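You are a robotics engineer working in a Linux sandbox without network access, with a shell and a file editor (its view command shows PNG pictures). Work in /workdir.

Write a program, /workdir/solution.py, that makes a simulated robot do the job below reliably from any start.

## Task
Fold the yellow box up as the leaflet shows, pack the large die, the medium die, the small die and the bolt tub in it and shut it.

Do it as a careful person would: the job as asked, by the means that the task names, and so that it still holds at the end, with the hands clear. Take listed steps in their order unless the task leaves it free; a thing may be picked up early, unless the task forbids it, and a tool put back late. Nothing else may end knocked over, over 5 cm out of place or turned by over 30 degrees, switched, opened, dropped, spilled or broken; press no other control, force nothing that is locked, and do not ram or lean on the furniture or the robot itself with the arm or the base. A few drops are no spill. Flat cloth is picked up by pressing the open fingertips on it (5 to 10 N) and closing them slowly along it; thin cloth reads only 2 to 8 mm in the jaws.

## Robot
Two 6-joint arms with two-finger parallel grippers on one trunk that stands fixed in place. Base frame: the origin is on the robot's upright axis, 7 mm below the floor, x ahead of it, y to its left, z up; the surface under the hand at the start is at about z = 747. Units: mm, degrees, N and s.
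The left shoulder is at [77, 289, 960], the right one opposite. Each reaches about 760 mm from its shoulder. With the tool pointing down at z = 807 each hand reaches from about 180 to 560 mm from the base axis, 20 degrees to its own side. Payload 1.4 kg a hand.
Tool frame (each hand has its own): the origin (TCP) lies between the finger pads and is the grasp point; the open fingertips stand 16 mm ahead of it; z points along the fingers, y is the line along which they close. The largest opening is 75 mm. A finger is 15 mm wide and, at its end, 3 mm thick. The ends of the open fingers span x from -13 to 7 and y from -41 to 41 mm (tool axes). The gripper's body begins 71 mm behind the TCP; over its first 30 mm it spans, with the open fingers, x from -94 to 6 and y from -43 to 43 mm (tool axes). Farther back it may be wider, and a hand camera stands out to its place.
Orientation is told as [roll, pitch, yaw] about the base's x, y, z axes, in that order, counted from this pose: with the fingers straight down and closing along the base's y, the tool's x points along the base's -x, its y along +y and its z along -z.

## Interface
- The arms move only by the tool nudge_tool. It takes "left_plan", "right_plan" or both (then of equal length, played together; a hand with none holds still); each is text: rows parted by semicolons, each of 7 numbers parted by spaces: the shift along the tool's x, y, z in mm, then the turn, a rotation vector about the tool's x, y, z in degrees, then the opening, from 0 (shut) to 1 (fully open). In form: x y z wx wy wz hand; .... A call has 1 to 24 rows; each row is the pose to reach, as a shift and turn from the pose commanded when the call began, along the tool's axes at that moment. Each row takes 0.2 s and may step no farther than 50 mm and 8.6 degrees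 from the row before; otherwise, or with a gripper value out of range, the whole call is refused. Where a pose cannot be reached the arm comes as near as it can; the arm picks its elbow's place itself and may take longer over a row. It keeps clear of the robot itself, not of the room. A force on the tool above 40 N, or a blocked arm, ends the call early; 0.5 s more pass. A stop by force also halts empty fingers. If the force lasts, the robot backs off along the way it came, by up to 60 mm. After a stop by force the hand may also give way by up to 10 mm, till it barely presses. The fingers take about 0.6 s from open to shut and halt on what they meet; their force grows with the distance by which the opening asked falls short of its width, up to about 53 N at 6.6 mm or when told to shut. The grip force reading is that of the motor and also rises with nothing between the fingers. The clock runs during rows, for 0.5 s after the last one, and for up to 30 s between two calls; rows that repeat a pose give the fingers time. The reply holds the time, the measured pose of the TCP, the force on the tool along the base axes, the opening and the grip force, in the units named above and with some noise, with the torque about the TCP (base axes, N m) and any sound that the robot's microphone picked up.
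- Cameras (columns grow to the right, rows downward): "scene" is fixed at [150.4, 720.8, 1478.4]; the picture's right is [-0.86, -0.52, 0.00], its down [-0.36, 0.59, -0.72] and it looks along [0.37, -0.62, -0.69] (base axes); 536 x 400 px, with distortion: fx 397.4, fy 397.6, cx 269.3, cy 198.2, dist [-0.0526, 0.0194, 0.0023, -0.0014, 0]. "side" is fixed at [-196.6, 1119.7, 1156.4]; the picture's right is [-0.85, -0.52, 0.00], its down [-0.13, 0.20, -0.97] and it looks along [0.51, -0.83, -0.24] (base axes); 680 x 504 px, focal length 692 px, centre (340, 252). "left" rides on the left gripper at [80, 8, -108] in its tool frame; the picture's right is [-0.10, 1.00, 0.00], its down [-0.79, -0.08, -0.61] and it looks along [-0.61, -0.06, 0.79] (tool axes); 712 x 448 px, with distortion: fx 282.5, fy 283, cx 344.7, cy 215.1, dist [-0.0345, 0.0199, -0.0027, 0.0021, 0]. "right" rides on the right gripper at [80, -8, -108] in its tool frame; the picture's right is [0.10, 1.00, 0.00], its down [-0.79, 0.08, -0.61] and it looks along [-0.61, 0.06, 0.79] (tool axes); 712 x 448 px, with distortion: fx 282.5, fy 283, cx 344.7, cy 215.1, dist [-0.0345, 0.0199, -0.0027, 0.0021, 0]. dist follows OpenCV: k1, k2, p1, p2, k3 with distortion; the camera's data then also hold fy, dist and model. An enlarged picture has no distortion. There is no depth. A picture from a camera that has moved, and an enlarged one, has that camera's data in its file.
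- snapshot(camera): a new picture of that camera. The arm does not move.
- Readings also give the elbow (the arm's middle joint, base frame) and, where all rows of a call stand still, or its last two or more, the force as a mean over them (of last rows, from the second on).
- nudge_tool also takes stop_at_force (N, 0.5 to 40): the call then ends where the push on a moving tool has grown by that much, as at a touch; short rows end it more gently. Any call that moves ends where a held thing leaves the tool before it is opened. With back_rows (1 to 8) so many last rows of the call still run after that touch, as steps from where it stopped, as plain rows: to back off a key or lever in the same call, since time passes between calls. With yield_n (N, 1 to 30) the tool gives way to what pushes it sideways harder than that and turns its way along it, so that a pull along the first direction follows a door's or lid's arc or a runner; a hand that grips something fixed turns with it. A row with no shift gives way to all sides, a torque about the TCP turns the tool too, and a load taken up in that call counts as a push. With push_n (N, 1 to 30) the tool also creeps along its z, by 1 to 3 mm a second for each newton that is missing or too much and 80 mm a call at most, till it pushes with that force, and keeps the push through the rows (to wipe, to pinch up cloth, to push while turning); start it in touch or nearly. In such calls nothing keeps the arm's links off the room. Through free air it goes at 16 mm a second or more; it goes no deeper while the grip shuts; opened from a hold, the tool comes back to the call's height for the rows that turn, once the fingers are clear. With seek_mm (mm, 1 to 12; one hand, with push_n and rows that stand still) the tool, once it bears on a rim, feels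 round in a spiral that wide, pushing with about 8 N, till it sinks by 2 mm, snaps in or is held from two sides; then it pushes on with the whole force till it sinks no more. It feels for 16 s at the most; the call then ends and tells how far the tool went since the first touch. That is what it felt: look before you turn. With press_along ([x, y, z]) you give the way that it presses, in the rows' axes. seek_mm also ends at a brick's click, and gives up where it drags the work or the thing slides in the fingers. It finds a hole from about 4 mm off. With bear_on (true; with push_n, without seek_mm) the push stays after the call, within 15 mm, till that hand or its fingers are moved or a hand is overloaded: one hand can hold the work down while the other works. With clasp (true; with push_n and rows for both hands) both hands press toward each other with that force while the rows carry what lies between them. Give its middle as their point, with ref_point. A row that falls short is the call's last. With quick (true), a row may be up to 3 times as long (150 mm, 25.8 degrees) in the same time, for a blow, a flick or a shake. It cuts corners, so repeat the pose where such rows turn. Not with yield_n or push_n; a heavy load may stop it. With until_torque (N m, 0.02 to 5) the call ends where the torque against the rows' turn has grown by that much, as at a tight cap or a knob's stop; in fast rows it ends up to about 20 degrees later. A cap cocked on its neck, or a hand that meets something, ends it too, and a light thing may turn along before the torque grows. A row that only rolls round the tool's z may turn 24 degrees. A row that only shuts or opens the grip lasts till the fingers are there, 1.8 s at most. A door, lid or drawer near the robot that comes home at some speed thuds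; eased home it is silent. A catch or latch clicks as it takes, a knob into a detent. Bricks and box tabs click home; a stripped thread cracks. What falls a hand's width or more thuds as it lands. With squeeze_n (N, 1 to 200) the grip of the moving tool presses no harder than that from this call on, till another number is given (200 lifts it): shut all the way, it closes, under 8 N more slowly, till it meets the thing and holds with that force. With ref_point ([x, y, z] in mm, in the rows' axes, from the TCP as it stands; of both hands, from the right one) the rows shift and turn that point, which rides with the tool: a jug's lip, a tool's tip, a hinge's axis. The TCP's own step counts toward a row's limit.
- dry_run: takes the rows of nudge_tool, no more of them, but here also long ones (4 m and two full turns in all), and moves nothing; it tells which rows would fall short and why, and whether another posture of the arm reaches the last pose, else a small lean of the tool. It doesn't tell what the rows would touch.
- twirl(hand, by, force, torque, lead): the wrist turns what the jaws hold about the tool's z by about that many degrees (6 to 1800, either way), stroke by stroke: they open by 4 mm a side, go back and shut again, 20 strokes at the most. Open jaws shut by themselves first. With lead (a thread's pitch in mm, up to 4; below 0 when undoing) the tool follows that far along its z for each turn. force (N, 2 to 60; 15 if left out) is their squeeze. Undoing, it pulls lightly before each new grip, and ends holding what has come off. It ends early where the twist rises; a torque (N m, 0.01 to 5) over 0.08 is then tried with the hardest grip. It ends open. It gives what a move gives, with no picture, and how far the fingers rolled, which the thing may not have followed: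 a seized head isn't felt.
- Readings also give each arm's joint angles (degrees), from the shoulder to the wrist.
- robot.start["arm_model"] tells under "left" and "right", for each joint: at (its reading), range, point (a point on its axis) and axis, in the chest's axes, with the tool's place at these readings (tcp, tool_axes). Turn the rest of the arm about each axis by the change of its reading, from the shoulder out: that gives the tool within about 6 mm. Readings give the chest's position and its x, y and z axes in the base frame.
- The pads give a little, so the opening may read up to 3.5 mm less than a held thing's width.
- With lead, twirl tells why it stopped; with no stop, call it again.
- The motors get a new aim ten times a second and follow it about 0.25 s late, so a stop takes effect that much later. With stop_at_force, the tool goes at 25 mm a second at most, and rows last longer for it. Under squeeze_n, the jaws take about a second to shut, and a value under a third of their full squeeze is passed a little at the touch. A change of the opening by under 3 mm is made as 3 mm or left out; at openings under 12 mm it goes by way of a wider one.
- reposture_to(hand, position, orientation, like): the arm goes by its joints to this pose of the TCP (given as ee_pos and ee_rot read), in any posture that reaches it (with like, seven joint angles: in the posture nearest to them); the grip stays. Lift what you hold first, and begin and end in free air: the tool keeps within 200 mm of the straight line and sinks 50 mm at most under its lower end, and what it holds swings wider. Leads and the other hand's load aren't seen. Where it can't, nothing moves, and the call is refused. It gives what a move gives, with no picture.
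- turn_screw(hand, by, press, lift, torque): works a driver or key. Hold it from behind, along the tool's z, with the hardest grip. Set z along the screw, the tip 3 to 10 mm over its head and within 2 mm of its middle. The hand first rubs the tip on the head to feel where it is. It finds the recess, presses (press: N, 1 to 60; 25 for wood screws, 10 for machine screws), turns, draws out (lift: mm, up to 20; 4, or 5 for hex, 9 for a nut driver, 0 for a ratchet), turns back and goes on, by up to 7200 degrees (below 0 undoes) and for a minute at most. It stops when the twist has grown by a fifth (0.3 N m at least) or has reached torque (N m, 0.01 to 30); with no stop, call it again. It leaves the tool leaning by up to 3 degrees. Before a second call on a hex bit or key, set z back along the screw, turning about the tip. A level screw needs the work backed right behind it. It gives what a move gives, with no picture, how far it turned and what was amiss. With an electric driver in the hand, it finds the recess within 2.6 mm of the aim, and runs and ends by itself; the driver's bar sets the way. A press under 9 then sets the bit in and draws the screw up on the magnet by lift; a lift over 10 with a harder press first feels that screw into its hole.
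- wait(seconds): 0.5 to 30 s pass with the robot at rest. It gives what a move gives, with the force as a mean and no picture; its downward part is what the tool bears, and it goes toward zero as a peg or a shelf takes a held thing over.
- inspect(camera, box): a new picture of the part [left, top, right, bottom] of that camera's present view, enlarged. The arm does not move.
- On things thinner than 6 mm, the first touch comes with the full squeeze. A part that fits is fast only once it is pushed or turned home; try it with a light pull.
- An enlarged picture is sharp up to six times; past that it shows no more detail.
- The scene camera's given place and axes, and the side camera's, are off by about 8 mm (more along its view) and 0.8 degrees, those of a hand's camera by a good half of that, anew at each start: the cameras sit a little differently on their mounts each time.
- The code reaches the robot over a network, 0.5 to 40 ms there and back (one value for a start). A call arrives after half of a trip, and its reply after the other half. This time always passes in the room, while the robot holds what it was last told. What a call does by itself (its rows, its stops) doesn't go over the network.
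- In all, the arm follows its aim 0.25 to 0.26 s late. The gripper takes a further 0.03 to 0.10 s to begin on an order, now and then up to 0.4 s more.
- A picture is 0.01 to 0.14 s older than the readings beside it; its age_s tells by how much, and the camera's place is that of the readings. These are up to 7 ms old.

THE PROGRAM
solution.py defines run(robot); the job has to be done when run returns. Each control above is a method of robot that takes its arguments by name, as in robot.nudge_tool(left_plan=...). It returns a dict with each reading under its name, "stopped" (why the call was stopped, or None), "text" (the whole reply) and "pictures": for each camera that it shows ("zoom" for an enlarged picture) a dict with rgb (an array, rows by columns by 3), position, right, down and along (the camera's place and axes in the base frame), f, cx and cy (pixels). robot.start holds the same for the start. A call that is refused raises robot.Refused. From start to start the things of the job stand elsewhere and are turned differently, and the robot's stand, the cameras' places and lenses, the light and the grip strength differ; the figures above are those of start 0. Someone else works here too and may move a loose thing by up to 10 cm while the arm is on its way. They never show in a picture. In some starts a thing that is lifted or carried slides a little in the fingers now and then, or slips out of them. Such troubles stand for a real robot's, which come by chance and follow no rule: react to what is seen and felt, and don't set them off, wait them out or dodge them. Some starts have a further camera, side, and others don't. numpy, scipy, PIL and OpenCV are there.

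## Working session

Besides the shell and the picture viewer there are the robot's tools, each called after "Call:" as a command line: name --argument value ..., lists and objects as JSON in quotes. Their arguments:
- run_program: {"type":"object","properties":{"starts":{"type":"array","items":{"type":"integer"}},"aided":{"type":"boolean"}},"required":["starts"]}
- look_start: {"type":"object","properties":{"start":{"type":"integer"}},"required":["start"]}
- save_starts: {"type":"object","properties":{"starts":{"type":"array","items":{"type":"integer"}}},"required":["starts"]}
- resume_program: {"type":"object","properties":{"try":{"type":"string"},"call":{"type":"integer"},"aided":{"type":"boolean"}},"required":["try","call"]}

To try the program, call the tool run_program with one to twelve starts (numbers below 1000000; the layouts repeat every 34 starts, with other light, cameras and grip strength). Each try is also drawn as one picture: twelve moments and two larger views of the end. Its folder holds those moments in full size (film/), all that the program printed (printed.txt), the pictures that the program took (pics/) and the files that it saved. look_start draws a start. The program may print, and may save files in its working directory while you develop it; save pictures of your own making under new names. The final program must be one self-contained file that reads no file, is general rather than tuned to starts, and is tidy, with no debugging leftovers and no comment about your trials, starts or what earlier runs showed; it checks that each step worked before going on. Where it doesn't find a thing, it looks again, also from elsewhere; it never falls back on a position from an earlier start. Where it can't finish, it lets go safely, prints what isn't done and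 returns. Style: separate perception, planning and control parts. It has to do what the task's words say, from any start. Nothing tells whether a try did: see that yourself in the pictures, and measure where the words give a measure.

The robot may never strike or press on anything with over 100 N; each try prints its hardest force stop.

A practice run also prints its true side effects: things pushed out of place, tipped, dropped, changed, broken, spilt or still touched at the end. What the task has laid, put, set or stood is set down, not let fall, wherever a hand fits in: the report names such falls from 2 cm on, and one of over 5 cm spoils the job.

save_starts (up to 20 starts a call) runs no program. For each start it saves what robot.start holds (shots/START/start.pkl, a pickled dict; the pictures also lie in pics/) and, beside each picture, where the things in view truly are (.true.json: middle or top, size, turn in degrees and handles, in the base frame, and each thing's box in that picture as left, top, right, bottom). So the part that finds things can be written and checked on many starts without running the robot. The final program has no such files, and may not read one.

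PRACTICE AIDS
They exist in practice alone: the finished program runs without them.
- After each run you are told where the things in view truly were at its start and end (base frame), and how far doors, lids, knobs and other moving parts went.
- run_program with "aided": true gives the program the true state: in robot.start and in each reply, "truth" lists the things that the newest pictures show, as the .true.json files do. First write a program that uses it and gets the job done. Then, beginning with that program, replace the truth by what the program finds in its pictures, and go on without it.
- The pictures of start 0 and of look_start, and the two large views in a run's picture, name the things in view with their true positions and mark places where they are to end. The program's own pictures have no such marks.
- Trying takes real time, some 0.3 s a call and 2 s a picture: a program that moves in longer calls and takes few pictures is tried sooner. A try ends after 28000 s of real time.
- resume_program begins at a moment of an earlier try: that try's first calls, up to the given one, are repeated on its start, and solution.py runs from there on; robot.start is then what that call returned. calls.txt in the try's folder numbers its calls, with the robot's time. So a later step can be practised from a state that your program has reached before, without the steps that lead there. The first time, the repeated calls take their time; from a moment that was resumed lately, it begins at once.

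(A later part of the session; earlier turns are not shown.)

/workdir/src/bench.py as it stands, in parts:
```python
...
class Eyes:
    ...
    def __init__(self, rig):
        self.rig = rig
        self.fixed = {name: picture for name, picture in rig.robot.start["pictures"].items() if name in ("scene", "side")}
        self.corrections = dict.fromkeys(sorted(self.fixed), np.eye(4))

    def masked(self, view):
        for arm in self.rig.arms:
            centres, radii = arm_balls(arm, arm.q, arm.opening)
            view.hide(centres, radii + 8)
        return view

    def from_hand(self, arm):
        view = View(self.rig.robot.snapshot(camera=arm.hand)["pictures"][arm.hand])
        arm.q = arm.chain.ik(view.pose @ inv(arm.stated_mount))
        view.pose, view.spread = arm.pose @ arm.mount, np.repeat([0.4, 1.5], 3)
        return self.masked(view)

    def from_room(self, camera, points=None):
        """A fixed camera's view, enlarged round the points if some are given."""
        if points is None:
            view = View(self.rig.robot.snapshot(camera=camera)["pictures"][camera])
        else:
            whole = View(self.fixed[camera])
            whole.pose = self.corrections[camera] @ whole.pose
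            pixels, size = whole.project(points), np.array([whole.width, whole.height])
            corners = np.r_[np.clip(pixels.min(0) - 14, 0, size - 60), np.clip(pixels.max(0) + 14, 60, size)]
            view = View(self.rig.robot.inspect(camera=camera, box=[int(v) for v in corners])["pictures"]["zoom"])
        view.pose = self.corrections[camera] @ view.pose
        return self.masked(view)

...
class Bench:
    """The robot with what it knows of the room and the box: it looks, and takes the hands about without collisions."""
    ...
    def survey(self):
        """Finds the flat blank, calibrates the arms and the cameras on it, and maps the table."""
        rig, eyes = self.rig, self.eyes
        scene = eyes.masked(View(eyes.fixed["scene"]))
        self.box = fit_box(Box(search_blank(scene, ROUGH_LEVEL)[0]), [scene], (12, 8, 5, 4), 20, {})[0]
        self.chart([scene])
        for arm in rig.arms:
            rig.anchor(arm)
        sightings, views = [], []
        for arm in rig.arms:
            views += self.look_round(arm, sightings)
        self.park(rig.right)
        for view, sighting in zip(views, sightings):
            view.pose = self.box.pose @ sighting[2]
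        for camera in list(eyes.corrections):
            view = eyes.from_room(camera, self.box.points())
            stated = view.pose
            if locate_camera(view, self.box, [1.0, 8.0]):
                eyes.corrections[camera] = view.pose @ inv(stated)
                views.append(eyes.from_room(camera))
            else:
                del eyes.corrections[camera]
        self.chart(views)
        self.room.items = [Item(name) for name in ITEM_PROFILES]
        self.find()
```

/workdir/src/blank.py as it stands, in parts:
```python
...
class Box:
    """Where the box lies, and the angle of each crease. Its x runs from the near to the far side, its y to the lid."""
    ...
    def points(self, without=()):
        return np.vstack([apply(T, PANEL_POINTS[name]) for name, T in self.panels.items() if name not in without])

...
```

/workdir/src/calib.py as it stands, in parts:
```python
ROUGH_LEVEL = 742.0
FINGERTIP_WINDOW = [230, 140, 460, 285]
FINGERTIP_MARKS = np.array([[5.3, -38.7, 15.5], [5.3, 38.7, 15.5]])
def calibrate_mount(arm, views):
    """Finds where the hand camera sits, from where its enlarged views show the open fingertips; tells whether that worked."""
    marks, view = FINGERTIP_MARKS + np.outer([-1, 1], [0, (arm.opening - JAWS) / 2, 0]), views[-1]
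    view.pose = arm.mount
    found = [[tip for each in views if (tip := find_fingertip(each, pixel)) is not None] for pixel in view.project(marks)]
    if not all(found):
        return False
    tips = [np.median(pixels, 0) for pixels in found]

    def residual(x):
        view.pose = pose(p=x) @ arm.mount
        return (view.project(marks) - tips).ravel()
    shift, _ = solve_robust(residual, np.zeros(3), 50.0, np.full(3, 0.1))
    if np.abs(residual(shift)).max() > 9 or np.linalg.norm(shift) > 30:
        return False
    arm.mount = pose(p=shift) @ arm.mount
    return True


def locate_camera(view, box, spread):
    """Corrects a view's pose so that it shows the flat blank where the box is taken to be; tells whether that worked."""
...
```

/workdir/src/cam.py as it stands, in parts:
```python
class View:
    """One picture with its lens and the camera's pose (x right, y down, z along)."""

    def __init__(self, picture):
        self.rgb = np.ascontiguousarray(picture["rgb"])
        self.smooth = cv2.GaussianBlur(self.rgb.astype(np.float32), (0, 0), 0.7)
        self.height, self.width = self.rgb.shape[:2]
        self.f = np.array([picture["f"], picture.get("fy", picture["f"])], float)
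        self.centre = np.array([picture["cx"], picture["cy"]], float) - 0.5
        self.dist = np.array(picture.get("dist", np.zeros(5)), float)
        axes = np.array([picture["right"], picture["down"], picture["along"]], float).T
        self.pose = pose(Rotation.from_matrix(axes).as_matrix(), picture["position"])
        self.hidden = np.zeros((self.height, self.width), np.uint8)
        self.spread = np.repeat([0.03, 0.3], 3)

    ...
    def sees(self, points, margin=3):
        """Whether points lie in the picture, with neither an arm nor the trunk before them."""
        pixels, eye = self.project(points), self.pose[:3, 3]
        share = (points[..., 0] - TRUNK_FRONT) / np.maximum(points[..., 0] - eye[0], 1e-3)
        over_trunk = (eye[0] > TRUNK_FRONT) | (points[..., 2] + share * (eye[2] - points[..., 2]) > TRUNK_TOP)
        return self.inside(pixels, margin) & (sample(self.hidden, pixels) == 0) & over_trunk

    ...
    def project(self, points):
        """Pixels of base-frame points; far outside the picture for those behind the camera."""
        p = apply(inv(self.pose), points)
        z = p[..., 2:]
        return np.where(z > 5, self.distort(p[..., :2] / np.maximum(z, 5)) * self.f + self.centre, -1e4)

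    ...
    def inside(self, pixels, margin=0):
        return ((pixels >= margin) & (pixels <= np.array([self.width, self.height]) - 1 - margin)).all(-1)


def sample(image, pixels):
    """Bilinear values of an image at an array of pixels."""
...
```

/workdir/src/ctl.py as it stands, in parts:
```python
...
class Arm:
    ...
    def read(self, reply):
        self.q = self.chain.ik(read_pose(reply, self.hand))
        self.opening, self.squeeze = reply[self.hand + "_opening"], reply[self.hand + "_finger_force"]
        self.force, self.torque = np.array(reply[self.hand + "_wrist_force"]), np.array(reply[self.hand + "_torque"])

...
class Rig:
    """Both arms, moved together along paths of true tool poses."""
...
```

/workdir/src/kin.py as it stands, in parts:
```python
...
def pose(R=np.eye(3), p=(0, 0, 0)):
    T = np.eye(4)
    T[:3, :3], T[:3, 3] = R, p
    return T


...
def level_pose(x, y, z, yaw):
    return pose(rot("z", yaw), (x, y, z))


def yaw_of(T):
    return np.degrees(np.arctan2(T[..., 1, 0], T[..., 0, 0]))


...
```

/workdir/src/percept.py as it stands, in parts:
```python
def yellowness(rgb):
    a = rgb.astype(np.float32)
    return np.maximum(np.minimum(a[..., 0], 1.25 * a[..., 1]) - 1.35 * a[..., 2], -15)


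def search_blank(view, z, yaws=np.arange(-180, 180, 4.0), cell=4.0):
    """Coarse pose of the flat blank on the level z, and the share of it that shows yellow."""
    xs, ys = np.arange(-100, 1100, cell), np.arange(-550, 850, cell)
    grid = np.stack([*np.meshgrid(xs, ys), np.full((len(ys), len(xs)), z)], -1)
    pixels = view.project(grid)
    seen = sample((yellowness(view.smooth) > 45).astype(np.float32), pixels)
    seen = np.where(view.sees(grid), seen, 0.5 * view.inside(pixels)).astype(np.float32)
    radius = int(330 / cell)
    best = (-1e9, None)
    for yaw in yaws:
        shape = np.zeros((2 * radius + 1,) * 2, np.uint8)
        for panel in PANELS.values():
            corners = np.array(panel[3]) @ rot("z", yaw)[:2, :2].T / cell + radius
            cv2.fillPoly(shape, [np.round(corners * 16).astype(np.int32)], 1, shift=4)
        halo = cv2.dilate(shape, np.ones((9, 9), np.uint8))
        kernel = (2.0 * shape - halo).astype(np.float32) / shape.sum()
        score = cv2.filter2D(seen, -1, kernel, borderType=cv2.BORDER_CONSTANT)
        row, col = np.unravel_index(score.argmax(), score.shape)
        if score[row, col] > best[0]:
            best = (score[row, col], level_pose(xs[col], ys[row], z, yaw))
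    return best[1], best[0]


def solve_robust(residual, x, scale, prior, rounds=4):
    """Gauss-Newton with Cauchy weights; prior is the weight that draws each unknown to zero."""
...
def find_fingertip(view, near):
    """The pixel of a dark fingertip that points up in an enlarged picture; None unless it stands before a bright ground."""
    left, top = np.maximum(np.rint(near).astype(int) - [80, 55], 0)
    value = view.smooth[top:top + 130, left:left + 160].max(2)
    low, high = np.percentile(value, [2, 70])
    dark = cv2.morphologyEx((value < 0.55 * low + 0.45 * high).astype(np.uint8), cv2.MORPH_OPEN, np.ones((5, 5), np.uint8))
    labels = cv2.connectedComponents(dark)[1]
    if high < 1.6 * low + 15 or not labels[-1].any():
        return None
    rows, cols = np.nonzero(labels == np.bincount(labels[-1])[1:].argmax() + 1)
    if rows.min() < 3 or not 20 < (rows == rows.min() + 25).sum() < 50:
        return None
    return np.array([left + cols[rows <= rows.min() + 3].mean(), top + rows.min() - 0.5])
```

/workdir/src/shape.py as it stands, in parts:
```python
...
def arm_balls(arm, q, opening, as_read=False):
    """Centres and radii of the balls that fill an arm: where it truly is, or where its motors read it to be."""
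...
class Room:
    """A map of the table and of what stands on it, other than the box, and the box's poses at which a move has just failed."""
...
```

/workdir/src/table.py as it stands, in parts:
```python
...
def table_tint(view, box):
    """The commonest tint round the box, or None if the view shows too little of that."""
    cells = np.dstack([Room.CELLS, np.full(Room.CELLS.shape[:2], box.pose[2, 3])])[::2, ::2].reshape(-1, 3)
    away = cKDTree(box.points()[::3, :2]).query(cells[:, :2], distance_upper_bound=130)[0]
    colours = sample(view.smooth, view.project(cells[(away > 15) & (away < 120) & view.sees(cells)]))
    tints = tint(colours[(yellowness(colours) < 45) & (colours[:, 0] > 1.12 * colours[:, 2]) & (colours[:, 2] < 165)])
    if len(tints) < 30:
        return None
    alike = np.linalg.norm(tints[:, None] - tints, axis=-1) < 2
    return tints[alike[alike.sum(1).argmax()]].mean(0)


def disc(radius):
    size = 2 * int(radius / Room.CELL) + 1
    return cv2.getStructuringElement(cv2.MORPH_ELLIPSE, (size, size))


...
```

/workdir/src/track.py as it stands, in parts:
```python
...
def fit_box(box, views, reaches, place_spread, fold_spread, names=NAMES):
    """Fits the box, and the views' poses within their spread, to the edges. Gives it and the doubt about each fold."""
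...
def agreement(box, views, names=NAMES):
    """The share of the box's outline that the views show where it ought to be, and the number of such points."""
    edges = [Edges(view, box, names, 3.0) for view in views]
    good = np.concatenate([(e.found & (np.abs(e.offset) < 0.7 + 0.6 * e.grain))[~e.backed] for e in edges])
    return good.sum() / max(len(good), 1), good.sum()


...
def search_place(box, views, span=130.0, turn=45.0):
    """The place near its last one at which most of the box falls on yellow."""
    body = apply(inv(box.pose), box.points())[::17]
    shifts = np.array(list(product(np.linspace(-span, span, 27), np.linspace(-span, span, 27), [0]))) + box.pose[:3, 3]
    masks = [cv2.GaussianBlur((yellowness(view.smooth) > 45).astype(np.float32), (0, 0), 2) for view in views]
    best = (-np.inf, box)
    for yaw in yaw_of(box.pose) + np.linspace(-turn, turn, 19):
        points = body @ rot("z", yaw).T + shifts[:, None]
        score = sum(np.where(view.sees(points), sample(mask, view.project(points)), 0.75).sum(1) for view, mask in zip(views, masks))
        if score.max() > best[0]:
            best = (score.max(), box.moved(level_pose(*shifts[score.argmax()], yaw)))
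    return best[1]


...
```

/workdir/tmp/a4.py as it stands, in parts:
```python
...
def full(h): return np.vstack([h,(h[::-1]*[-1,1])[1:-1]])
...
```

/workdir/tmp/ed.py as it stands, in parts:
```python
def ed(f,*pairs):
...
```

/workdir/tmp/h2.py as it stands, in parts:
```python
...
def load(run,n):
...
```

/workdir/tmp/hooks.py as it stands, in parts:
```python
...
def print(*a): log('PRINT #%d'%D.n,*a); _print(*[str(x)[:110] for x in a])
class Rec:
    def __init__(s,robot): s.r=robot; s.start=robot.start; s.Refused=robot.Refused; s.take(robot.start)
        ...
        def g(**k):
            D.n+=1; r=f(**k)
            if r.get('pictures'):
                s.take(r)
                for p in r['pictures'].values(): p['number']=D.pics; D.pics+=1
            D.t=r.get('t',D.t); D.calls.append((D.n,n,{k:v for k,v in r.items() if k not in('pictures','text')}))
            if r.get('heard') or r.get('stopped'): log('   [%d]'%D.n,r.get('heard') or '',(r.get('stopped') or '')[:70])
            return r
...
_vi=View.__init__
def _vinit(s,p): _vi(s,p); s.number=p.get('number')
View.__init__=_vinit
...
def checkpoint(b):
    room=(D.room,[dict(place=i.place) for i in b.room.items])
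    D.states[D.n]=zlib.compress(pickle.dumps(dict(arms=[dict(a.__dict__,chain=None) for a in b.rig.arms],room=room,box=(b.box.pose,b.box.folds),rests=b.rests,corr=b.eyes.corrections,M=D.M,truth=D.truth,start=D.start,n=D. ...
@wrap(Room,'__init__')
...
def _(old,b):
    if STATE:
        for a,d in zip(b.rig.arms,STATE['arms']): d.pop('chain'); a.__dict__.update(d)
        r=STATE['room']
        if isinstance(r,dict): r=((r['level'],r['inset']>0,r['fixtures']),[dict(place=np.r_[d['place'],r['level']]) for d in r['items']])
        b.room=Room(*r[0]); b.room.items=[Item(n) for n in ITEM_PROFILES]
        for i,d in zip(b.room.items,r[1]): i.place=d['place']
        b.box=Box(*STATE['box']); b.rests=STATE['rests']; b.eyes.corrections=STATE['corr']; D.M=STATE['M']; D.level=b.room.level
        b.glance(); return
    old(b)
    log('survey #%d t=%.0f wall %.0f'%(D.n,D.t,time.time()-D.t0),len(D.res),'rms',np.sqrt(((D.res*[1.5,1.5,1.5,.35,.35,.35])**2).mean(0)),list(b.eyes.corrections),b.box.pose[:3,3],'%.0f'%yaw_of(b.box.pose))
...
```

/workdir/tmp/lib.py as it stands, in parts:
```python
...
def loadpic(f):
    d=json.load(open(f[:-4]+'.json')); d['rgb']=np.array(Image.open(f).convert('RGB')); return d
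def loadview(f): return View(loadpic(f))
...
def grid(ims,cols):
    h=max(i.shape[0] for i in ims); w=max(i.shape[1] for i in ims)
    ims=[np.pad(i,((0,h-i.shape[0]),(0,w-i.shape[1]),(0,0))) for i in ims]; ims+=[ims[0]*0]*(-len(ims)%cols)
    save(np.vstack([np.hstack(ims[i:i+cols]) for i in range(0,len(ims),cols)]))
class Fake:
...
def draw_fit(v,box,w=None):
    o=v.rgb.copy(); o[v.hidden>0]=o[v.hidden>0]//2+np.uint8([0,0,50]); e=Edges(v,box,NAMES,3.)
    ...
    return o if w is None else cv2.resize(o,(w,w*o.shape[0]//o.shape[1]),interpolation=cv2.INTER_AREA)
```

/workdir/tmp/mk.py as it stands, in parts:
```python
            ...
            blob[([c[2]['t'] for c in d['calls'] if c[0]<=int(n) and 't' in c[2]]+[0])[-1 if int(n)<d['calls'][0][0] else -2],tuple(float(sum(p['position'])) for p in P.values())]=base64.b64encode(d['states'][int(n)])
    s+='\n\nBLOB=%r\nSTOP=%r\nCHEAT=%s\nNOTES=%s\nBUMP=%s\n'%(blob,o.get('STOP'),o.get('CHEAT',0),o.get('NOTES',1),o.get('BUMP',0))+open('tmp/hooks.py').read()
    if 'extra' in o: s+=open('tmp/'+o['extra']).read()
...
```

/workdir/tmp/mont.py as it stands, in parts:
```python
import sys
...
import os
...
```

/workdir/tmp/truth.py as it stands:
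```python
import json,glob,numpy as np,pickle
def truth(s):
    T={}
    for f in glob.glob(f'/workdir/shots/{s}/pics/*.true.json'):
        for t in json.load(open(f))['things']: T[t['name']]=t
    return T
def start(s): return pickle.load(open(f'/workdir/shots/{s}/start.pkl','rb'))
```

View /workdir/tmp/m.png

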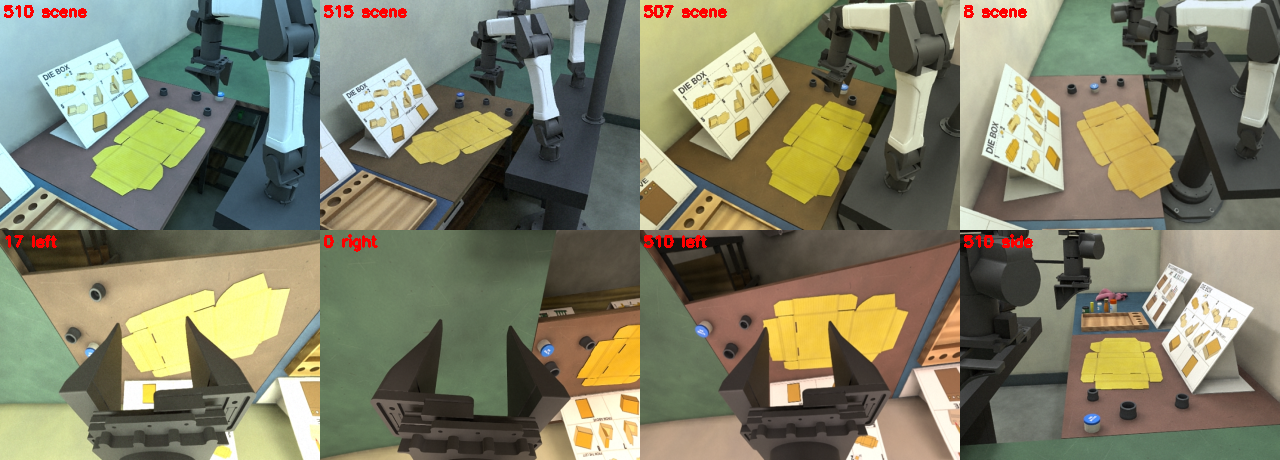

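```bash
cd /workdir && cat src/shape.py | head -60; cat > tmp/cs.py <<'E'
"""colour statistics of card and table per camera"""
exec(open('/workdir/tmp/lib.py').read())
rows=[];G=[]
for s in sorted(int(x) for x in os.listdir('shots')):
    T=truth(s); st=start(s); b=T['yellow box']; box=Box(level_pose(*b['centre'][:2],b['centre'][2]-1,b['yaw'])); rig=Rig(Fake(st))
    cells=np.dstack([Room.CELLS,np.full(Room.CELLS.shape[:2],box.pose[2,3])]).reshape(-1,3)
    away=cKDTree(box.points()[:,:2]).query(cells[:,:2])[0]
    balls=[arm_balls(a,a.q,a.opening) for a in rig.arms]; C=np.vstack([b[0][b[1]>12] for b in balls])
    for c,p in st['pictures'].items():
        v=View(p); px=v.project(C); px=px[v.inside(px,3)]; g=sample(cv2.blur(v.smooth,(5,5)),px); g=g[(g.max(1)<250)&(g.min(1)>12)]; n=len(g); g=np.median(g/g.mean(1,keepdims=True),0) if n>5 else np.ones(3); G.append((c,n,*g))
        v.smooth=(v.smooth/g).astype(np.float32)
        P=box.points(); P=P[v.sees(P)]; R=cells[(away>25)&(away<60)&v.sees(cells)]
        if len(P)<300 or len(R)<100: continue
        a=sample(v.smooth,v.project(P)); a=a[yellowness(a)>=np.percentile(yellowness(a),50)]; t=sample(v.smooth,v.project(R))
        card=np.median(a,0); tab=np.median(t,0)
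        rows.append((s,c,*card,*tab,yellowness(card),yellowness(tab),np.percentile(yellowness(v.smooth),99),100*tab[0]/tab[2]))
A=np.array([r[2:] for r in rows]); print(len(A)); print(np.percentile(A,[0,2,10,50,90,98,100],axis=0))
for k,sg in ((6,1),(7,-1)):
    print(); 
    for i in np.argsort(sg*A[:,k])[:4]: print(rows[i][:2],A[i])
for c in('scene','side','left','right'):
    a=np.array([g[1:] for g in G if g[0]==c]); print(c,a[:,0].min(),np.median(a[:,0]),100*a[:,1:].mean(0),100*a[:,1:].std(0),100*a[:,1:].min(0),100*a[:,1:].max(0))
E
python tmp/cs.py
```

```text
TRUNK_FRONT, TRUNK_TOP, SHOULDER = 183.0, 858.0, (77.0, 289.0)
FINGER_SECTIONS = ((14.5, -6, 3), (3, -15, 4.5), (-9, -26, 6.5), (-23, -43, 12), (-37, -64, 18), (-52, -90, 24))


def hand_balls(opening, hand):
    """The gripper as balls (x, y, z, radius) in the tool frame."""
    fingers = [(x, s * (opening + thick) / 2, z, thick / 2) for s in (-1, 1) for z, back, thick in FINGER_SECTIONS
               for x in np.linspace(6 - thick / 2, back + thick / 2, 2 + int(-back / 20))]
    body = [(x, y, -72, 13) for x in (-83, -58, -32, -6) for y in (-28, 0, 28)]
    motor = [(-43, 0, z, 28) for z in (-100, -125, -150, -175)]
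    camera = [(x, 0, -125, 8) for x in (0, 25, 50)] + [(80, 8 if hand == "left" else -8, -120, 17)]
    return np.array(fingers + body + motor + camera, float)


def arm_balls(arm, q, opening, as_read=False):
    """Centres and radii of the balls that fill an arm: where it truly is, or where its motors read it to be."""
    chain = arm.chain
    F = chain.frames(q if as_read else q + arm.offset)
    shoulder, elbow, wrist, swivel = (turned(F[i][..., :3, :3], chain.points[i]) + F[i][..., :3, 3] for i in (1, 2, 3, 4))
    links = [swivel, (swivel + wrist) / 2, wrist] + [wrist + (elbow - wrist) * s for s in np.linspace(0.15, 1, 7)]
    links += [elbow + (shoulder - elbow) * s for s in np.linspace(0.2, 1, 5)]
    hand, T = hand_balls(opening, arm.hand), F[-1] @ chain.tool
    centres = hand[:, :3] @ np.swapaxes(T[..., :3, :3], -1, -2) + T[..., None, :3, 3]
    return np.concatenate([centres, np.stack(links, -2)], -2), np.r_[hand[:, 3], 47, 44, 55, [45] * 12]


def trunk_clearance(balls):
    """Least gap of the balls to the trunk, and of the small ones, which make up the hand, to the shoulders."""
    centres, radii = balls
    x, y, z = np.moveaxis(centres, -1, 0)
    shoulders = np.where(radii < 40, np.hypot(x - SHOULDER[0], np.abs(y) - SHOULDER[1]) - 48, np.inf)
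    return (np.minimum(np.maximum(x - TRUNK_FRONT, z - TRUNK_TOP), shoulders) - radii).min(-1)


def clearance(balls, others):
    """Least gap between each posture's balls and all the other balls."""
    (a, ra), (b, rb) = balls, others
    b, rb = b.reshape(-1, 3).astype(np.float32), np.broadcast_to(rb, b.shape[:-1]).ravel().astype(np.float32)
    a = a.astype(np.float32)
    squared = (a * a).sum(-1)[..., None] - 2 * a @ b.T + (b * b).sum(-1)
    return ((np.sqrt(np.abs(squared)) - rb).min(-1) - ra).min(-1)


def arm_clearance(arm, q, opening, other, other_q, other_opening):
    """Gap between postures of one arm and all given postures of the other, both truly and as the robot reckons it."""
    return np.minimum(*(clearance(arm_balls(arm, q, opening, as_read), arm_balls(other, other_q, other_opening, as_read))
                        for as_read in (False, True)))


class Room:
    """A map of the table and of what stands on it, other than the box, and the box's poses at which a move has just failed."""
    CELL = 6.0
    CORNER = np.array([0.0, -720.0])
    CELLS = np.stack(np.meshgrid(np.arange(170), np.arange(260), indexing="ij"), -1) * CELL + CORNER

    def __init__(self, level, table, fixtures):
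        self.level, self.items, self.setbacks = level, [], []
        self.inset = (distance_transform_edt(table) - distance_transform_edt(~table)) * self.CELL
        free = fixtures[..., None] <= np.arange(70) * self.CELL
        free[0, 0] = False
215
[[126.6  97.   20.1  61.1  48.7  33.2  33.6 -15.   59.9 107.2]
 [175.5 152.7  32.2  73.5  63.6  50.8  81.5 -13.7  86.9 118.6]
 [191.2 164.2  42.4  88.2  73.1  59.2  92.3  -7.   97.4 128. ]
 [221.4 187.9  65.7 111.   90.8  75.3 124.6   6.9 127.2 146.1]
 [243.2 209.2  95.7 139.9 114.5  95.2 164.6  23.7 168.8 171.8]
 [252.7 233.9 110.2 158.4 128.9 120.4 180.3  31.  183.9 185.3]
 [260.6 247.7 156.3 189.6 165.6 145.2 196.8  43.9 204.  205.3]]

(17, 'left') [244.6 241.6 156.3 189.6 165.6 145.2  33.6  -6.4  59.9 130.6]
(17, 'right') [214.2 200.9 108.1 155.3 135.9 122.5  68.3 -10.2  69.7 126.7]
(17, 'side') [233.3 222.1 115.  166.4 141.7 127.7  78.1  -6.   96.3 130.3]
(17, 'scene') [204.5 181.2  92.3 133.7 115.  105.6  79.9  -8.8  84.1 126.6]

(0, 'right') [217.7 185.1  46.3 159.6 125.1  83.3 155.2  43.9 155.8 191.5]
(512, 'right') [232.4 194.4  74.2 138.5 114.6  76.9 132.2  34.7 135.6 180.1]
(5, 'right') [208.  167.6  31.5  96.2  76.4  46.9 165.5  32.3 170.5 205.3]
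(20, 'right') [229.5 202.6  96.5 133.3 115.6  75.3  99.2  31.7 119.9 177. ]
scene 29.0 54.0 [103.7 101.7  94.5] [5.8 2.5 5.4] [76.6 95.3 84.1] [113.  106.  117.2]
side 26.0 42.0 [104.4 102.1  93.5] [4.5 2.7 4.7] [93.8 95.7 84. ] [115.3 108.  107.8]
left 8.0 9.0 [104.8 100.6  94.6] [4.2 2.6 4. ] [91.  95.3 86.6] [112.1 105.5 105. ]
right 8.0 9.0 [104.1 101.1  94.6] [4.5 2.8 4. ] [94.2 95.4 84.9] [115.  108.3 103.4]
```

```bash
cd /workdir && cat > tmp/e.py <<'E'
exec(open('tmp/ed.py').read())
ed('cam','''def __init__(self, picture):
        self.rgb = np.ascontiguousarray(picture["rgb"])
        self.smooth = cv2.GaussianBlur(self.rgb.astype(np.float32), (0, 0), 0.7)''','''def __init__(self, picture, gains=1.0):
        self.rgb = np.ascontiguousarray(picture["rgb"])
        self.smooth = cv2.GaussianBlur((self.rgb * gains).astype(np.float32), (0, 0), 0.7)''')
ed('percept','def yellowness(rgb):','''ROBOT_TINT = np.array([1.04, 1.015, 0.945])


def white_balance(view, arms):
    """The gains that rid a camera of its colour cast, from how it shows the grey arms."""
    pixels = view.project(np.vstack([centres[radii > 12] for centres, radii in (arm_balls(arm, arm.q, arm.opening) for arm in arms)]))
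    greys = sample(cv2.blur(view.smooth, (5, 5)), pixels[view.inside(pixels, 3)])
    greys = greys[(greys.min(1) > 12) & (greys.max(1) < 250)]
    return np.clip(ROBOT_TINT / np.median(greys / greys.mean(1, keepdims=True), 0), 0.75, 1.35) if len(greys) > 5 else 1.0


def yellowness(rgb):''',
'def search_blank(','''def card_threshold(view):
    """The yellowness above which this view shows card."""
    return np.clip(0.55 * np.percentile(yellowness(view.smooth[::2, ::2]), 99), 28, 70)


def search_blank(''',
'(yellowness(view.smooth) > 45)','(yellowness(view.smooth) > card_threshold(view))',
'''    if rows.min() < 3 or not 20 < (rows == rows.min() + 25).sum() < 50:
        return None
    return np.array([left + cols[rows <= rows.min() + 3].mean(), top + rows.min() - 0.5])''',
'''    col = cols[rows <= rows.min() + 3].mean()
    if rows.min() < 3 or not 15 < col < value.shape[1] - 15 or not 20 < (rows == rows.min() + 25).sum() < 50:
        return None
    return np.array([left + col, top + rows.min() - 0.5])


def commonest(points, radius):
    """The mean of the largest bunch of points within the radius of one of them."""
    alike = np.linalg.norm(points[:, None] - points, axis=-1) < radius
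    return points[alike[alike.sum(1).argmax()]].mean(0)''')
ed('track','(yellowness(view.smooth) > 45)','(yellowness(view.smooth) > card_threshold(view))')
ed('table','(yellowness(colours) < 45)','(yellowness(colours) < card_threshold(view))',
('    if len(tints) < 30:','def disc('),'''    return commonest(tints, 2) if len(tints) >= 30 else None


''')
ed('calib','FINGERTIP_WINDOW = [230, 140, 460, 285]','FINGERTIP_WINDOW = [222, 135, 468, 290]',
'''    found = [[tip for each in views if (tip := find_fingertip(each, pixel)) is not None] for pixel in view.project(marks)]''',
'''    tries = list(product(views, product((-45, 0, 45), (-30, 0, 30))))
    found = [[tip for each, off in tries if (tip := find_fingertip(each, pixel + off)) is not None] for pixel in view.project(marks)]''',
'np.median(pixels, 0)','commonest(np.array(pixels), 2.5)','np.linalg.norm(shift) > 30','np.linalg.norm(shift) > 40')
ed('bench','''        self.corrections = dict''','''        self.gains = {name: white_balance(View(picture), rig.arms) for name, picture in rig.robot.start["pictures"].items()}
        self.corrections = dict''',
'["pictures"][arm.hand])','["pictures"][arm.hand], self.gains[arm.hand])',
'["pictures"][camera])','["pictures"][camera], self.gains[camera])',
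'for v in corners])["pictures"]["zoom"])','for v in corners])["pictures"]["zoom"], self.gains[camera])',
'View(eyes.fixed["scene"])','View(eyes.fixed["scene"], eyes.gains["scene"])')
s=open('tmp/hooks.py').read()
s=s.replace('def _vinit(s,p): _vi(s,p);','def _vinit(s,p,*a): _vi(s,p,*a);').replace("corr=b.eyes.corrections,","corr=b.eyes.corrections,gains=b.eyes.gains,").replace("b.eyes.corrections=STATE['corr'];","b.eyes.corrections=STATE['corr']; b.eyes.gains=STATE.get('gains',b.eyes.gains);")
open('tmp/hooks.py','w').write(s)
E
cat tmp/ed.py; python tmp/e.py; sed -n 10,22p src/table.py
cat > tmp/t.py <<'E'
exec(open('/workdir/tmp/lib.py').read())
seen=set(); R=[]
for r in sorted(glob.glob('runs/1[3-4]*'))[::-1]:
    s=r.split('start')[1]
    if s in seen or not os.path.exists(r+'/dev.pkl'): continue
    d=pickle.load(open(r+'/dev.pkl','rb'))
    if not d['calls'] or d['calls'][0][0]!=1: continue
    seen.add(s)
    P=sorted(glob.glob(r+'/pics/*.png'),key=lambda f:int(os.path.basename(f).split('_')[0])); P=[p for p in P if not os.path.basename(p).startswith('000')]
    for hand,sg in (('left',1),('right',-1)):
        pairs=[(a,b) for a,b in zip(P[:70],P[1:71]) if a.endswith('zoom.png') and b.endswith(hand+'.png') and abs(json.load(open(a[:-4]+'.json'))['position'][0]-json.load(open(b[:-4]+'.json'))['position'][0])<1][:7]
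        if not pairs: continue
        V=[loadview(a) for a,b in pairs]
        M=pose(Rotation.from_matrix(np.array([[-.1*sg,1,0],[-.79,-.08*sg,-.61],[-.61,-.06*sg,.79]]).T).as_matrix(),[80,8*sg,-108]); v=V[-1]; v.pose=M
        pred=v.project(FINGERTIP_MARKS)
        old=[[t for e in V if (t:=find_fingertip(e,p)) is not None] for p in pred]
        found=[np.array([t for e in V for o in product((-45,0,45),(-30,0,30)) if (t:=find_fingertip(e,p+o)) is not None]) for p in pred]
        tips=np.array([commonest(f,2.5) for f in found]); share=[(np.linalg.norm(f-t,axis=1)<2.5).mean() for f,t in zip(found,tips)]
        def res(x): v.pose=pose(p=x)@M; return (v.project(FINGERTIP_MARKS)-tips).ravel()
        x,_=solve_robust(res,np.zeros(3),50.,np.full(3,.1)); dif=np.abs(tips-[np.median(f,0) for f in old]).max() if all(old) else 99
        R.append(res(x)[1])
        if abs(res(x)[1])>3 or dif>1.5 or min(share)<.55: print(s,hand,[len(f) for f in found],np.round(share,2)*100,x,'res %.1f dif %.1f'%(res(x)[1],dif))
print(len(R),np.std(R))
E
python tmp/t.py
```

```text
def ed(f,*pairs):
    p=f if '/' in f else f'/workdir/src/{f}.py'; s=open(p).read()
    for a,b in zip(pairs[::2],pairs[1::2]):
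        if isinstance(a,tuple):
            i=s.index(a[0]); j=s.index(a[1],i) if a[1] else len(s); s=s[:i]+b+s[j:]
        else:
            assert s.count(a)==1,(f,a,s.count(a)); s=s.replace(a,b)
    open(p,'w').write(s)
def table_tint(view, box):
    """The commonest tint round the box, or None if the view shows too little of that."""
    cells = np.dstack([Room.CELLS, np.full(Room.CELLS.shape[:2], box.pose[2, 3])])[::2, ::2].reshape(-1, 3)
    away = cKDTree(box.points()[::3, :2]).query(cells[:, :2], distance_upper_bound=130)[0]
    colours = sample(view.smooth, view.project(cells[(away > 15) & (away < 120) & view.sees(cells)]))
    tints = tint(colours[(yellowness(colours) < card_threshold(view)) & (colours[:, 0] > 1.12 * colours[:, 2]) & (colours[:, 2] < 165)])
    return commonest(tints, 2) if len(tints) >= 30 else None


def disc(radius):
    size = 2 * int(radius / Room.CELL) + 1
    return cv2.getStructuringElement(cv2.MORPH_ELLIPSE, (size, size))

112 right [12, 18] [100.  78.] [ 2.5  5.4 11.8] res 0.5 dif 99.0
103 1.091203327174321
```

```bash
cd /workdir && cat > tmp/t.py <<'E'
exec(open('/workdir/tmp/lib.py').read())
bad=0
for s in [17,0,8,19,20]+list(range(500,520)):
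    T=truth(s); st=start(s); b=Bench(Fake(st)); e=b.eyes; t=T['yellow box']
    scene=e.masked(View(e.fixed['scene'],e.gains['scene'])); P,sc=search_blank(scene,ROUGH_LEVEL); box=fit_box(Box(P),[scene],(12,8,5,4),20,{})[0]
    print(s,'%.2f thr %.0f err %.0f %.1f'%(sc,card_threshold(scene),np.linalg.norm(box.pose[:2,3]-t['centre'][:2]),(yaw_of(box.pose)-t['yaw']+180)%360-180),table_tint(scene,box) is not None,end='; ')
r='runs/148_start102'; scene=loadview(r+'/pics/000_scene.png'); box=fit_box(Box(search_blank(scene,ROUGH_LEVEL)[0]),[scene],(12,8,5,4),20,{})[0]
print([ (locate_camera(v:=loadview(f),box,[4.,25.]),round(agreement(box,[v])[0],2),int(card_threshold(v))) for f in sorted(glob.glob(r+'/pics/*_left.png'))[1:9]])
E
python tmp/t.py | sed 's/np.float64//g; s/np\.//g'
```

```text
17 0.95 thr 54 err 8 0.8 True; 0 0.96 thr 70 err 9 -0.5 True; 8 0.96 thr 56 err 3 0.8 True; 19 0.95 thr 70 err 6 0.1 True; 20 0.97 thr 57 err 11 0.3 True; 500 0.93 thr 70 err 7 0.1 True; 501 0.94 thr 70 err 8 0.5 True; 502 0.97 thr 70 err 5 -0.8 True; 503 0.79 thr 70 err 17 -0.8 True; 504 0.97 thr 70 err 8 -0.4 True; 505 0.95 thr 70 err 9 0.8 True; 506 0.93 thr 70 err 14 0.3 True; 507 0.89 thr 70 err 28 -0.9 True; 508 0.94 thr 67 err 4 0.3 True; 509 0.84 thr 70 err 24 -0.4 True; 510 0.97 thr 70 err 14 -1.7 True; 511 0.95 thr 70 err 12 0.5 True; 512 0.92 thr 66 err 15 -0.1 True; 513 0.90 thr 70 err 6 0.4 True; 514 0.95 thr 68 err 3 0.4 True; 515 0.92 thr 63 err 49 1.9 True; 516 0.86 thr 63 err 3 -0.1 True; 517 0.96 thr 58 err 21 -0.5 True; 518 0.92 thr 70 err 54 0.2 True; 519 0.92 thr 70 err 19 0.9 True; [(False_, (0.1), 70), (False_, (0.24), 61), (False_, (0.33), 57), (False_, (0.34), 59), (False_, (0.35), 65), (True_, (0.84), 70), (False_, (0.51), 62), (True_, (0.79), 70)]
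```

```bash
cd /workdir && cat src/kin.py src/job.py
```

```text
import re
from contextlib import suppress
from copy import copy
from functools import cache, partial
from itertools import product

import cv2
import numpy as np
from scipy.ndimage import distance_transform_edt
from scipy.optimize import linear_sum_assignment
from scipy.spatial import cKDTree
from scipy.spatial.transform import Rotation

TOOL_DOWN = np.diag([-1.0, 1.0, -1.0])
JOINTS = [0, 1, 3, 4, 5, 6]
TIP = np.array([0.0, 0.0, 16.0])
JAWS = 75.0


def rot(axis, degrees):
    """Rotation matrix about an axis ('x', 'y', 'z' or a vector)."""
    a = np.eye(3)["xyz".index(axis)] if isinstance(axis, str) else np.asarray(axis, float) / np.linalg.norm(axis)
    k = np.array([[0, -a[2], a[1]], [a[2], 0, -a[0]], [-a[1], a[0], 0]])
    t = np.radians(degrees)
    return np.eye(3) + np.sin(t) * k + (1 - np.cos(t)) * k @ k


def rotvec(R):
    return Rotation.from_matrix(R).as_rotvec()


def from_rotvec(v):
    return Rotation.from_rotvec(v).as_matrix()


def pose(R=np.eye(3), p=(0, 0, 0)):
    T = np.eye(4)
    T[:3, :3], T[:3, 3] = R, p
    return T


def inv(T):
    return pose(T[:3, :3].T, -T[:3, :3].T @ T[:3, 3])


def apply(T, points):
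    return np.asarray(points, float) @ T[:3, :3].T + T[:3, 3]


def blend(A, B, s):
    R = A[:3, :3] @ from_rotvec(s * rotvec(A[:3, :3].T @ B[:3, :3]))
    return pose(R, (1 - s) * A[:3, 3] + s * B[:3, 3])


def gap(A, B):
    """Distance (mm) and angle (degrees) between two poses."""
    return np.linalg.norm(A[:3, 3] - B[:3, 3]), np.degrees(np.linalg.norm(rotvec(A[:3, :3].T @ B[:3, :3])))


def level_pose(x, y, z, yaw):
    return pose(rot("z", yaw), (x, y, z))


def yaw_of(T):
    return np.degrees(np.arctan2(T[..., 1, 0], T[..., 0, 0]))


def above(T, height):
    return pose(p=(0, 0, height)) @ T


def nudged(x):
    """Pose of a small turn (degrees) and shift (mm)."""
    return pose(from_rotvec(np.radians(x[:3])), x[3:6])


def tip_of(T):
    return T[..., :3, 3] + T[..., :3, :3] @ TIP


def poses_of(R, places, at=TIP):
    """Stacks of poses from orientations and the places of a point of theirs, the fingertips unless another is named."""
    p = np.asarray(places) - R @ np.asarray(at)
    T = np.tile(np.eye(4), p.shape[:-1] + (1, 1))
    T[..., :3, :3], T[..., :3, 3] = R, p
    return T


def read_pose(reply, hand):
    R = Rotation.from_euler("xyz", reply[hand + "_ee_rot"], degrees=True).as_matrix() @ TOOL_DOWN
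    return pose(R, reply[hand + "_ee_pos"])


def sind(degrees):
    return np.sin(np.radians(degrees))


def cosd(degrees):
    return np.cos(np.radians(degrees))


def angle_about(axis, a, b):
    """The turn (degrees) about an axis that takes direction a to b."""
    return np.degrees(np.arctan2(np.cross(a, b) @ axis, (a * b).sum(-1) - (a @ axis) * (b @ axis)))


def unit(v):
    return v / (np.linalg.norm(v, axis=-1, keepdims=True) + 1e-12)


def turned(R, v):
    return (R @ np.asarray(v)[..., None])[..., 0]


class Chain:
    """Kinematics of one arm in the base frame; angles in degrees. Takes single poses or stacks of them."""

    def __init__(self, start, hand):
        m = start["arm_model"][hand]
        chest = pose(np.array(start["chest axes"], float).T, start["chest position"])
        self.home = np.array(m["at"], float)[JOINTS]
        self.low, self.high = np.array(m["range"], float)[JOINTS].T
        self.points = apply(chest, np.array(m["point"])[JOINTS])
        axes = np.array(m["axis"], float)[JOINTS] @ chest[:3, :3].T
        self.axes = axes / np.linalg.norm(axes, axis=1)[:, None]
        self.tool = chest @ pose(Rotation.from_matrix(np.array(m["tool_axes"]).T).as_matrix(), m["tcp"])
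        self.cross = np.array([[[0, -a[2], a[1]], [a[2], 0, -a[0]], [-a[1], a[0], 0]] for a in self.axes])
        self.cross2 = self.cross @ self.cross
        self.wrist = self.points[5] + self.axes[5] * ((self.points[4] - self.points[5]) @ self.axes[5])

    def turn(self, joint, degrees):
        t = np.radians(degrees)[..., None, None]
        return np.eye(3) + np.sin(t) * self.cross[joint] + (1 - np.cos(t)) * self.cross2[joint]

    def frames(self, q):
        """What carries each link from its place at the start to its place at q."""
        R = self.turn(slice(None), np.asarray(q) - self.home)
        steps = np.tile(np.eye(4), R.shape[:-2] + (1, 1))
        steps[..., :3, :3] = R
        steps[..., :3, 3] = self.points - turned(R, self.points)
        steps = np.moveaxis(steps, -3, 0)
        for i in range(1, 6):
            steps[i] = steps[i - 1] @ steps[i]
        return steps

    def fk(self, q):
        return self.frames(q)[-1] @ self.tool

    def fk_jacobian(self, q):
        """Tool pose, and its change (mm, radians) per radian of each joint."""
        F = self.frames(q)
        T = F[-1] @ self.tool
        w = turned(F[:, :3, :3], self.axes)
        p = turned(F[:, :3, :3], self.points) + F[:, :3, 3]
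        return T, np.vstack([np.cross(w, T[:3, 3] - p).T, w.T])

    def ik(self, T):
        """Joint angles for a tool pose, in closed form; they lie outside their ranges where it is out of reach."""
        a, p = self.axes, self.points
        G = T @ inv(self.tool)
        wrist = turned(G[..., :3, :3], self.wrist) + G[..., :3, 3] - p[0]
        swing = angle_about(a[0], self.wrist - p[0], wrist)
        back = self.turn(0, -swing)
        R, wrist = back @ G[..., :3, :3], turned(back, wrist) + p[0]
        along, rest = turned(R, a[5]), angle_about(a[4], a[1], a[5])
        swivel = np.sign(rest) * np.degrees(np.arccos(np.clip(along @ a[1], -1, 1))) - rest
        pitch = angle_about(a[1], turned(self.turn(4, swivel), a[5]), along)
        roll = angle_about(a[5], a[4], turned(self.turn(4, -swivel) @ self.turn(1, -pitch) @ R, a[4]))
        plane = a[0] + 1j * np.cross(a[1], a[0])
        upper, fore = (p[2] - p[1]) @ plane, (p[3] - p[2]) @ plane
        span = (wrist - p[1]) @ plane - (self.wrist - p[3]) @ plane * np.exp(1j * np.radians(pitch))
        bend = np.arccos(np.clip((abs(span) ** 2 - abs(upper) ** 2 - abs(fore) ** 2) / (2 * abs(upper * fore)), -1, 1))
        elbow = np.sign(np.angle(fore / upper)) * bend - np.angle(fore / upper)
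        shoulder, elbow = np.degrees([np.angle(span / (upper + fore * np.exp(1j * elbow))), elbow])
        q = self.home + np.stack([swing, shoulder, elbow, pitch - shoulder - elbow, swivel, roll], -1)
        return (q + 180) % 360 - 180
COST_LIMITS = (7, 15, 40)
SHUT, AJAR = 5.0, 14.0


class Task:
    """One step of the job: the least angles that it has to leave, the plans by which it can be done, and the move that does it.

    The tasks that it needs have to be still in order whenever it is begun."""

    def __init__(self, label, least, plans, act, tries, needs=()):
        self.label, self.least, self.plans, self.act, self.tries, self.needs = label, least, plans, act, tries, needs
        self.leeway = 0

    def done(self, folds):
        """A crease that has been folded far enough, or as far as it will go, may sag a little."""
        lack = max(angle - folds[name] for name, angle in self.least.items())
        if lack < 0 or not self.tries:
            self.leeway = 4 if self.tries else 9
        return lack < self.leeway


def folding_stages(bench):
    """The leaflet's steps in their order; the tasks within a stage may be done in any order."""
    arms, rig = bench.rig.arms, bench.rig

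    def task(label, least, move, act, tries, needs=()):
        return Task(label, least, lambda folds: [[move]], partial(act, bench), tries, needs)

    def crease(name, goal, enough):
        low, steep = (bending(arms, name, steepest) for steepest in (STEEP, 90))
        return Task(name, {name: enough}, lambda folds: [[low if folds[name] < STEEP else steep]], partial(bend, bench, goal=goal), 12)

    def ear(name, enough):
        return Task(name, {name: enough}, lambda folds: ear_plans(arms, name, folds[name]), partial(turn_ear, bench, name=name), 7)

    front_ears = [ear("near_front_ear", 77), ear("far_front_ear", 77)]
    back_ears = [ear("near_back_ear", 85), ear("far_back_ear", 85)]
    front = task("front", {"front": 25}, front_raising(rig.right), partial(raise_front, delays=iter((1, 4, 7, 10, 13))), 12, front_ears)
    top = task("top", {"roll": 27}, top_creasing(rig.right), crease_top, 4)
    return [
        [crease("near_side", 168, 81), crease("far_side", 168, 81)],
        front_ears + back_ears,
        [front],
        [top],
        [task("roll", {"front": 84, "roll": 165}, front_rolling(rig.right), roll_front, 10, front_ears + [front])],
        [crease("near_wing", 180, 90), crease("far_wing", 180, 90), crease("flap", 114, 52)],
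        [task("lid", {"back": 14}, lid_lifting(arms), lift_lid, 6, back_ears)],
        [task("back", {"back": 28}, lid_pushing(rig.left), push_lid_up, 6)],
    ]


def perform(bench, task, way, pin):
    """Does one move, with the other hand pinning the box or out of the way."""
    task.tries -= 1
    if pin is None:
        bench.make_way(way.arm, bench.box.pose @ way.keys)
    else:
        bench.pin(pin)
        bench.glance()
    try:
        task.act(way)
    except Hindered:
        way.cost += 2
        bench.room.setbacks.append(bench.box.pose)
        raise
    bench.room.setbacks.clear()
    bench.unpin()


def bring_in_reach(bench, choices, later=()):
    """Of some tasks, each given by its plans, the number of the easiest with its way and pin, if one is in reach.

    Otherwise the box is shifted or an item cleared out of its way, and None is given."""
    room, arms = bench.room, bench.rig.arms
    options = [(k, *best_start(room, bench.box, plans, arms)) for k, plans in enumerate(choices)]
    *best, cost = min(options, key=lambda option: option[-1])
    for limit in COST_LIMITS:
        if cost < limit:
            return best
        if limit == COST_LIMITS[0]:
            with suppress(GiveUp):
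                bench.find()
        if berth := best_berth(room, bench.box, arms, choices, later, limit):
            return relocate(bench, *berth)
        if limit > COST_LIMITS[0] and (item := item_in_the_way(room, bench.box, arms, choices, limit)):
            return transfer(bench, item, way_aside(bench, item))
    raise GiveUp("the box cannot be brought within reach")


def persist(bench, step, tries, items_shown=True):
    """Repeats a step till it tells that nothing is left to do; after a hindrance the hands let go and all is looked at anew."""
    hindered = False
    for _ in range(tries):
        try:
            if hindered:
                bench.let_go()
                bench.examine(LID_RANGES if bench.box.folds["back"] > 10 else {})
            if hindered and items_shown:
                bench.find()
            hindered = False
            if step():
                return True
        except Hindered as trouble:
            print("Trying again:", trouble)
            hindered = True
    return False


def fold_next(bench, stage, later):
    """Does one move for the easiest open task of a stage; tells whether the cameras show none to be open."""
    if len(stage) > 1 and all(task.done(bench.box.folds) for task in stage):
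        bench.examine()
    folds = bench.box.folds
    left = [task for task in stage if not task.done(folds)]
    if undone := [need for task in left for need in task.needs if not need.done(folds)]:
        left, later = undone, left + later
    for task in left:
        if not task.tries:
            raise GiveUp(f"the {task.label} does not fold")
    if left and (easiest := bring_in_reach(bench, *([task.plans(folds) for task in tasks] for tasks in (left, later)))):
        perform(bench, left[easiest[0]], *easiest[1:])
    return not left


@cache
def last_moves(rig):
    return [lid_lowering(rig.left), flap_tucking(rig.right)] + [stowing(rig.right, corner) for corner in CORNERS]


def pack_next(bench):
    """Packs the first item that is not in the box; tells whether a last look shows them all in it."""
    left = [item for item in bench.room.items if not is_packed(bench.box, item)]
    if len(left) == len(bench.room.items) and not bring_in_reach(bench, [[last_moves(bench.rig)]]):
        return False
    if left:
        pack(bench, left[0])
    else:
        bench.find()
    bench.glance([bench.rig.right])
    return not left and all(is_packed(bench.box, item) for item in bench.room.items)


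def shut_next(bench):
    """Shuts the lid unless the cameras show it shut, and tells whether they do. One that is just ajar is only pressed."""
    if lid_gap(bench.box) > SHUT:
        lowering, tucking = (best_way(bench.room, bench.box, move, bench.rig.arms)[0] for move in last_moves(bench.rig)[:2])
        if lid_gap(bench.box) > AJAR:
            shut_lid(bench, lowering, tucking)
        else:
            bench.travel(lowering.arm, on_lid(lowering.hinge.on(bench.box), 90, 62, 100, -35).T, 0)
            press_home(bench, lowering)
    return lid_gap(bench.box) <= SHUT


def lid_gap(box):
    """By how many degrees the lid is short of shut."""
    return max(180 - box.folds["back"] - box.folds["lid"], 75 - box.folds["back"])


def do_job(bench):
    bench.survey()
    stages = folding_stages(bench)
    for k, stage in enumerate(stages):
        if not persist(bench, partial(fold_next, bench, stage, sum(stages[k + 1:], [])), 12 + 14 * len(stage)):
            raise GiveUp("the box is not folded up")
    if not persist(bench, partial(pack_next, bench), 26):
        raise GiveUp("the box is not packed")
    if not persist(bench, partial(shut_next, bench), 6, items_shown=False):
        raise GiveUp("the lid does not stay shut")


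def run(robot):
    bench = Bench(robot)
    try:
        do_job(bench)
        print("The box is folded, packed and shut.")
    except (GiveUp, Hindered, robot.Refused) as trouble:
        print("Not done:", trouble)
        with suppress(robot.Refused):
            bench.let_go()
    for arm in bench.rig.arms:
        with suppress(Hindered, robot.Refused):
            bench.park(arm)
```

Call:
save_starts --starts '[102]'

```text
shots/102: start.pkl, pics/000_scene.true.json, pics/000_right.true.json, pics/000_left.true.json, pics/000_side.true.json
```

```bash
cd /workdir && cat > tmp/t.py <<'E'
exec(open('/workdir/tmp/lib.py').read())
st=start(102); R=Fake(st); b=Bench(R); e=b.eyes; print(e.gains)
r='runs/148_start102'; scene=e.masked(View(e.fixed['scene'],e.gains['scene'])); box=fit_box(Box(search_blank(scene,ROUGH_LEVEL)[0]),[scene],(12,8,5,4),20,{})[0]; print(box.pose[:3,3],yaw_of(box.pose),truth(102)['yellow box'])
ims=[]
for f in sorted(glob.glob(r+'/pics/*_left.png'))[1:13]:
    R.snapshot=lambda camera:dict(pictures={camera:loadpic(f)}); v=e.from_hand(b.rig.left); ok=locate_camera(v,box,[4.,25.]); print(ok,'%.2f %d'%agreement(box,[v]),int(card_threshold(v)),end='; ')
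    ims.append(draw_fit(v,box,420))
grid(ims[:6],3)
E
python tmp/t.py
```

```text
{'scene': array([1., 1., 1.]), 'right': array([0.9, 1. , 1.1]), 'left': array([1., 1., 1.]), 'side': array([0.9, 1. , 1.1])}
[493.9 177.8 742. ] 1.161093090569639 {'name': 'yellow box', 'centre': [498.0, 178.0, 748.0], 'size': [173.0, 143.0, 3.0], 'yaw': 2.0, 'tilt': 0, 'foot_top_z': [747.0, 750.0], 'box': [280, 152, 394, 260]}
False 0.51 143 70; False 0.29 95 61; False 0.21 88 49; False 0.31 116 52; False 0.46 155 65; False 0.59 187 70; False 0.34 134 62; False 0.48 174 70; False 0.22 63 70; False 0.38 103 65; False 0.25 103 55; False 0.38 146 63; 
```

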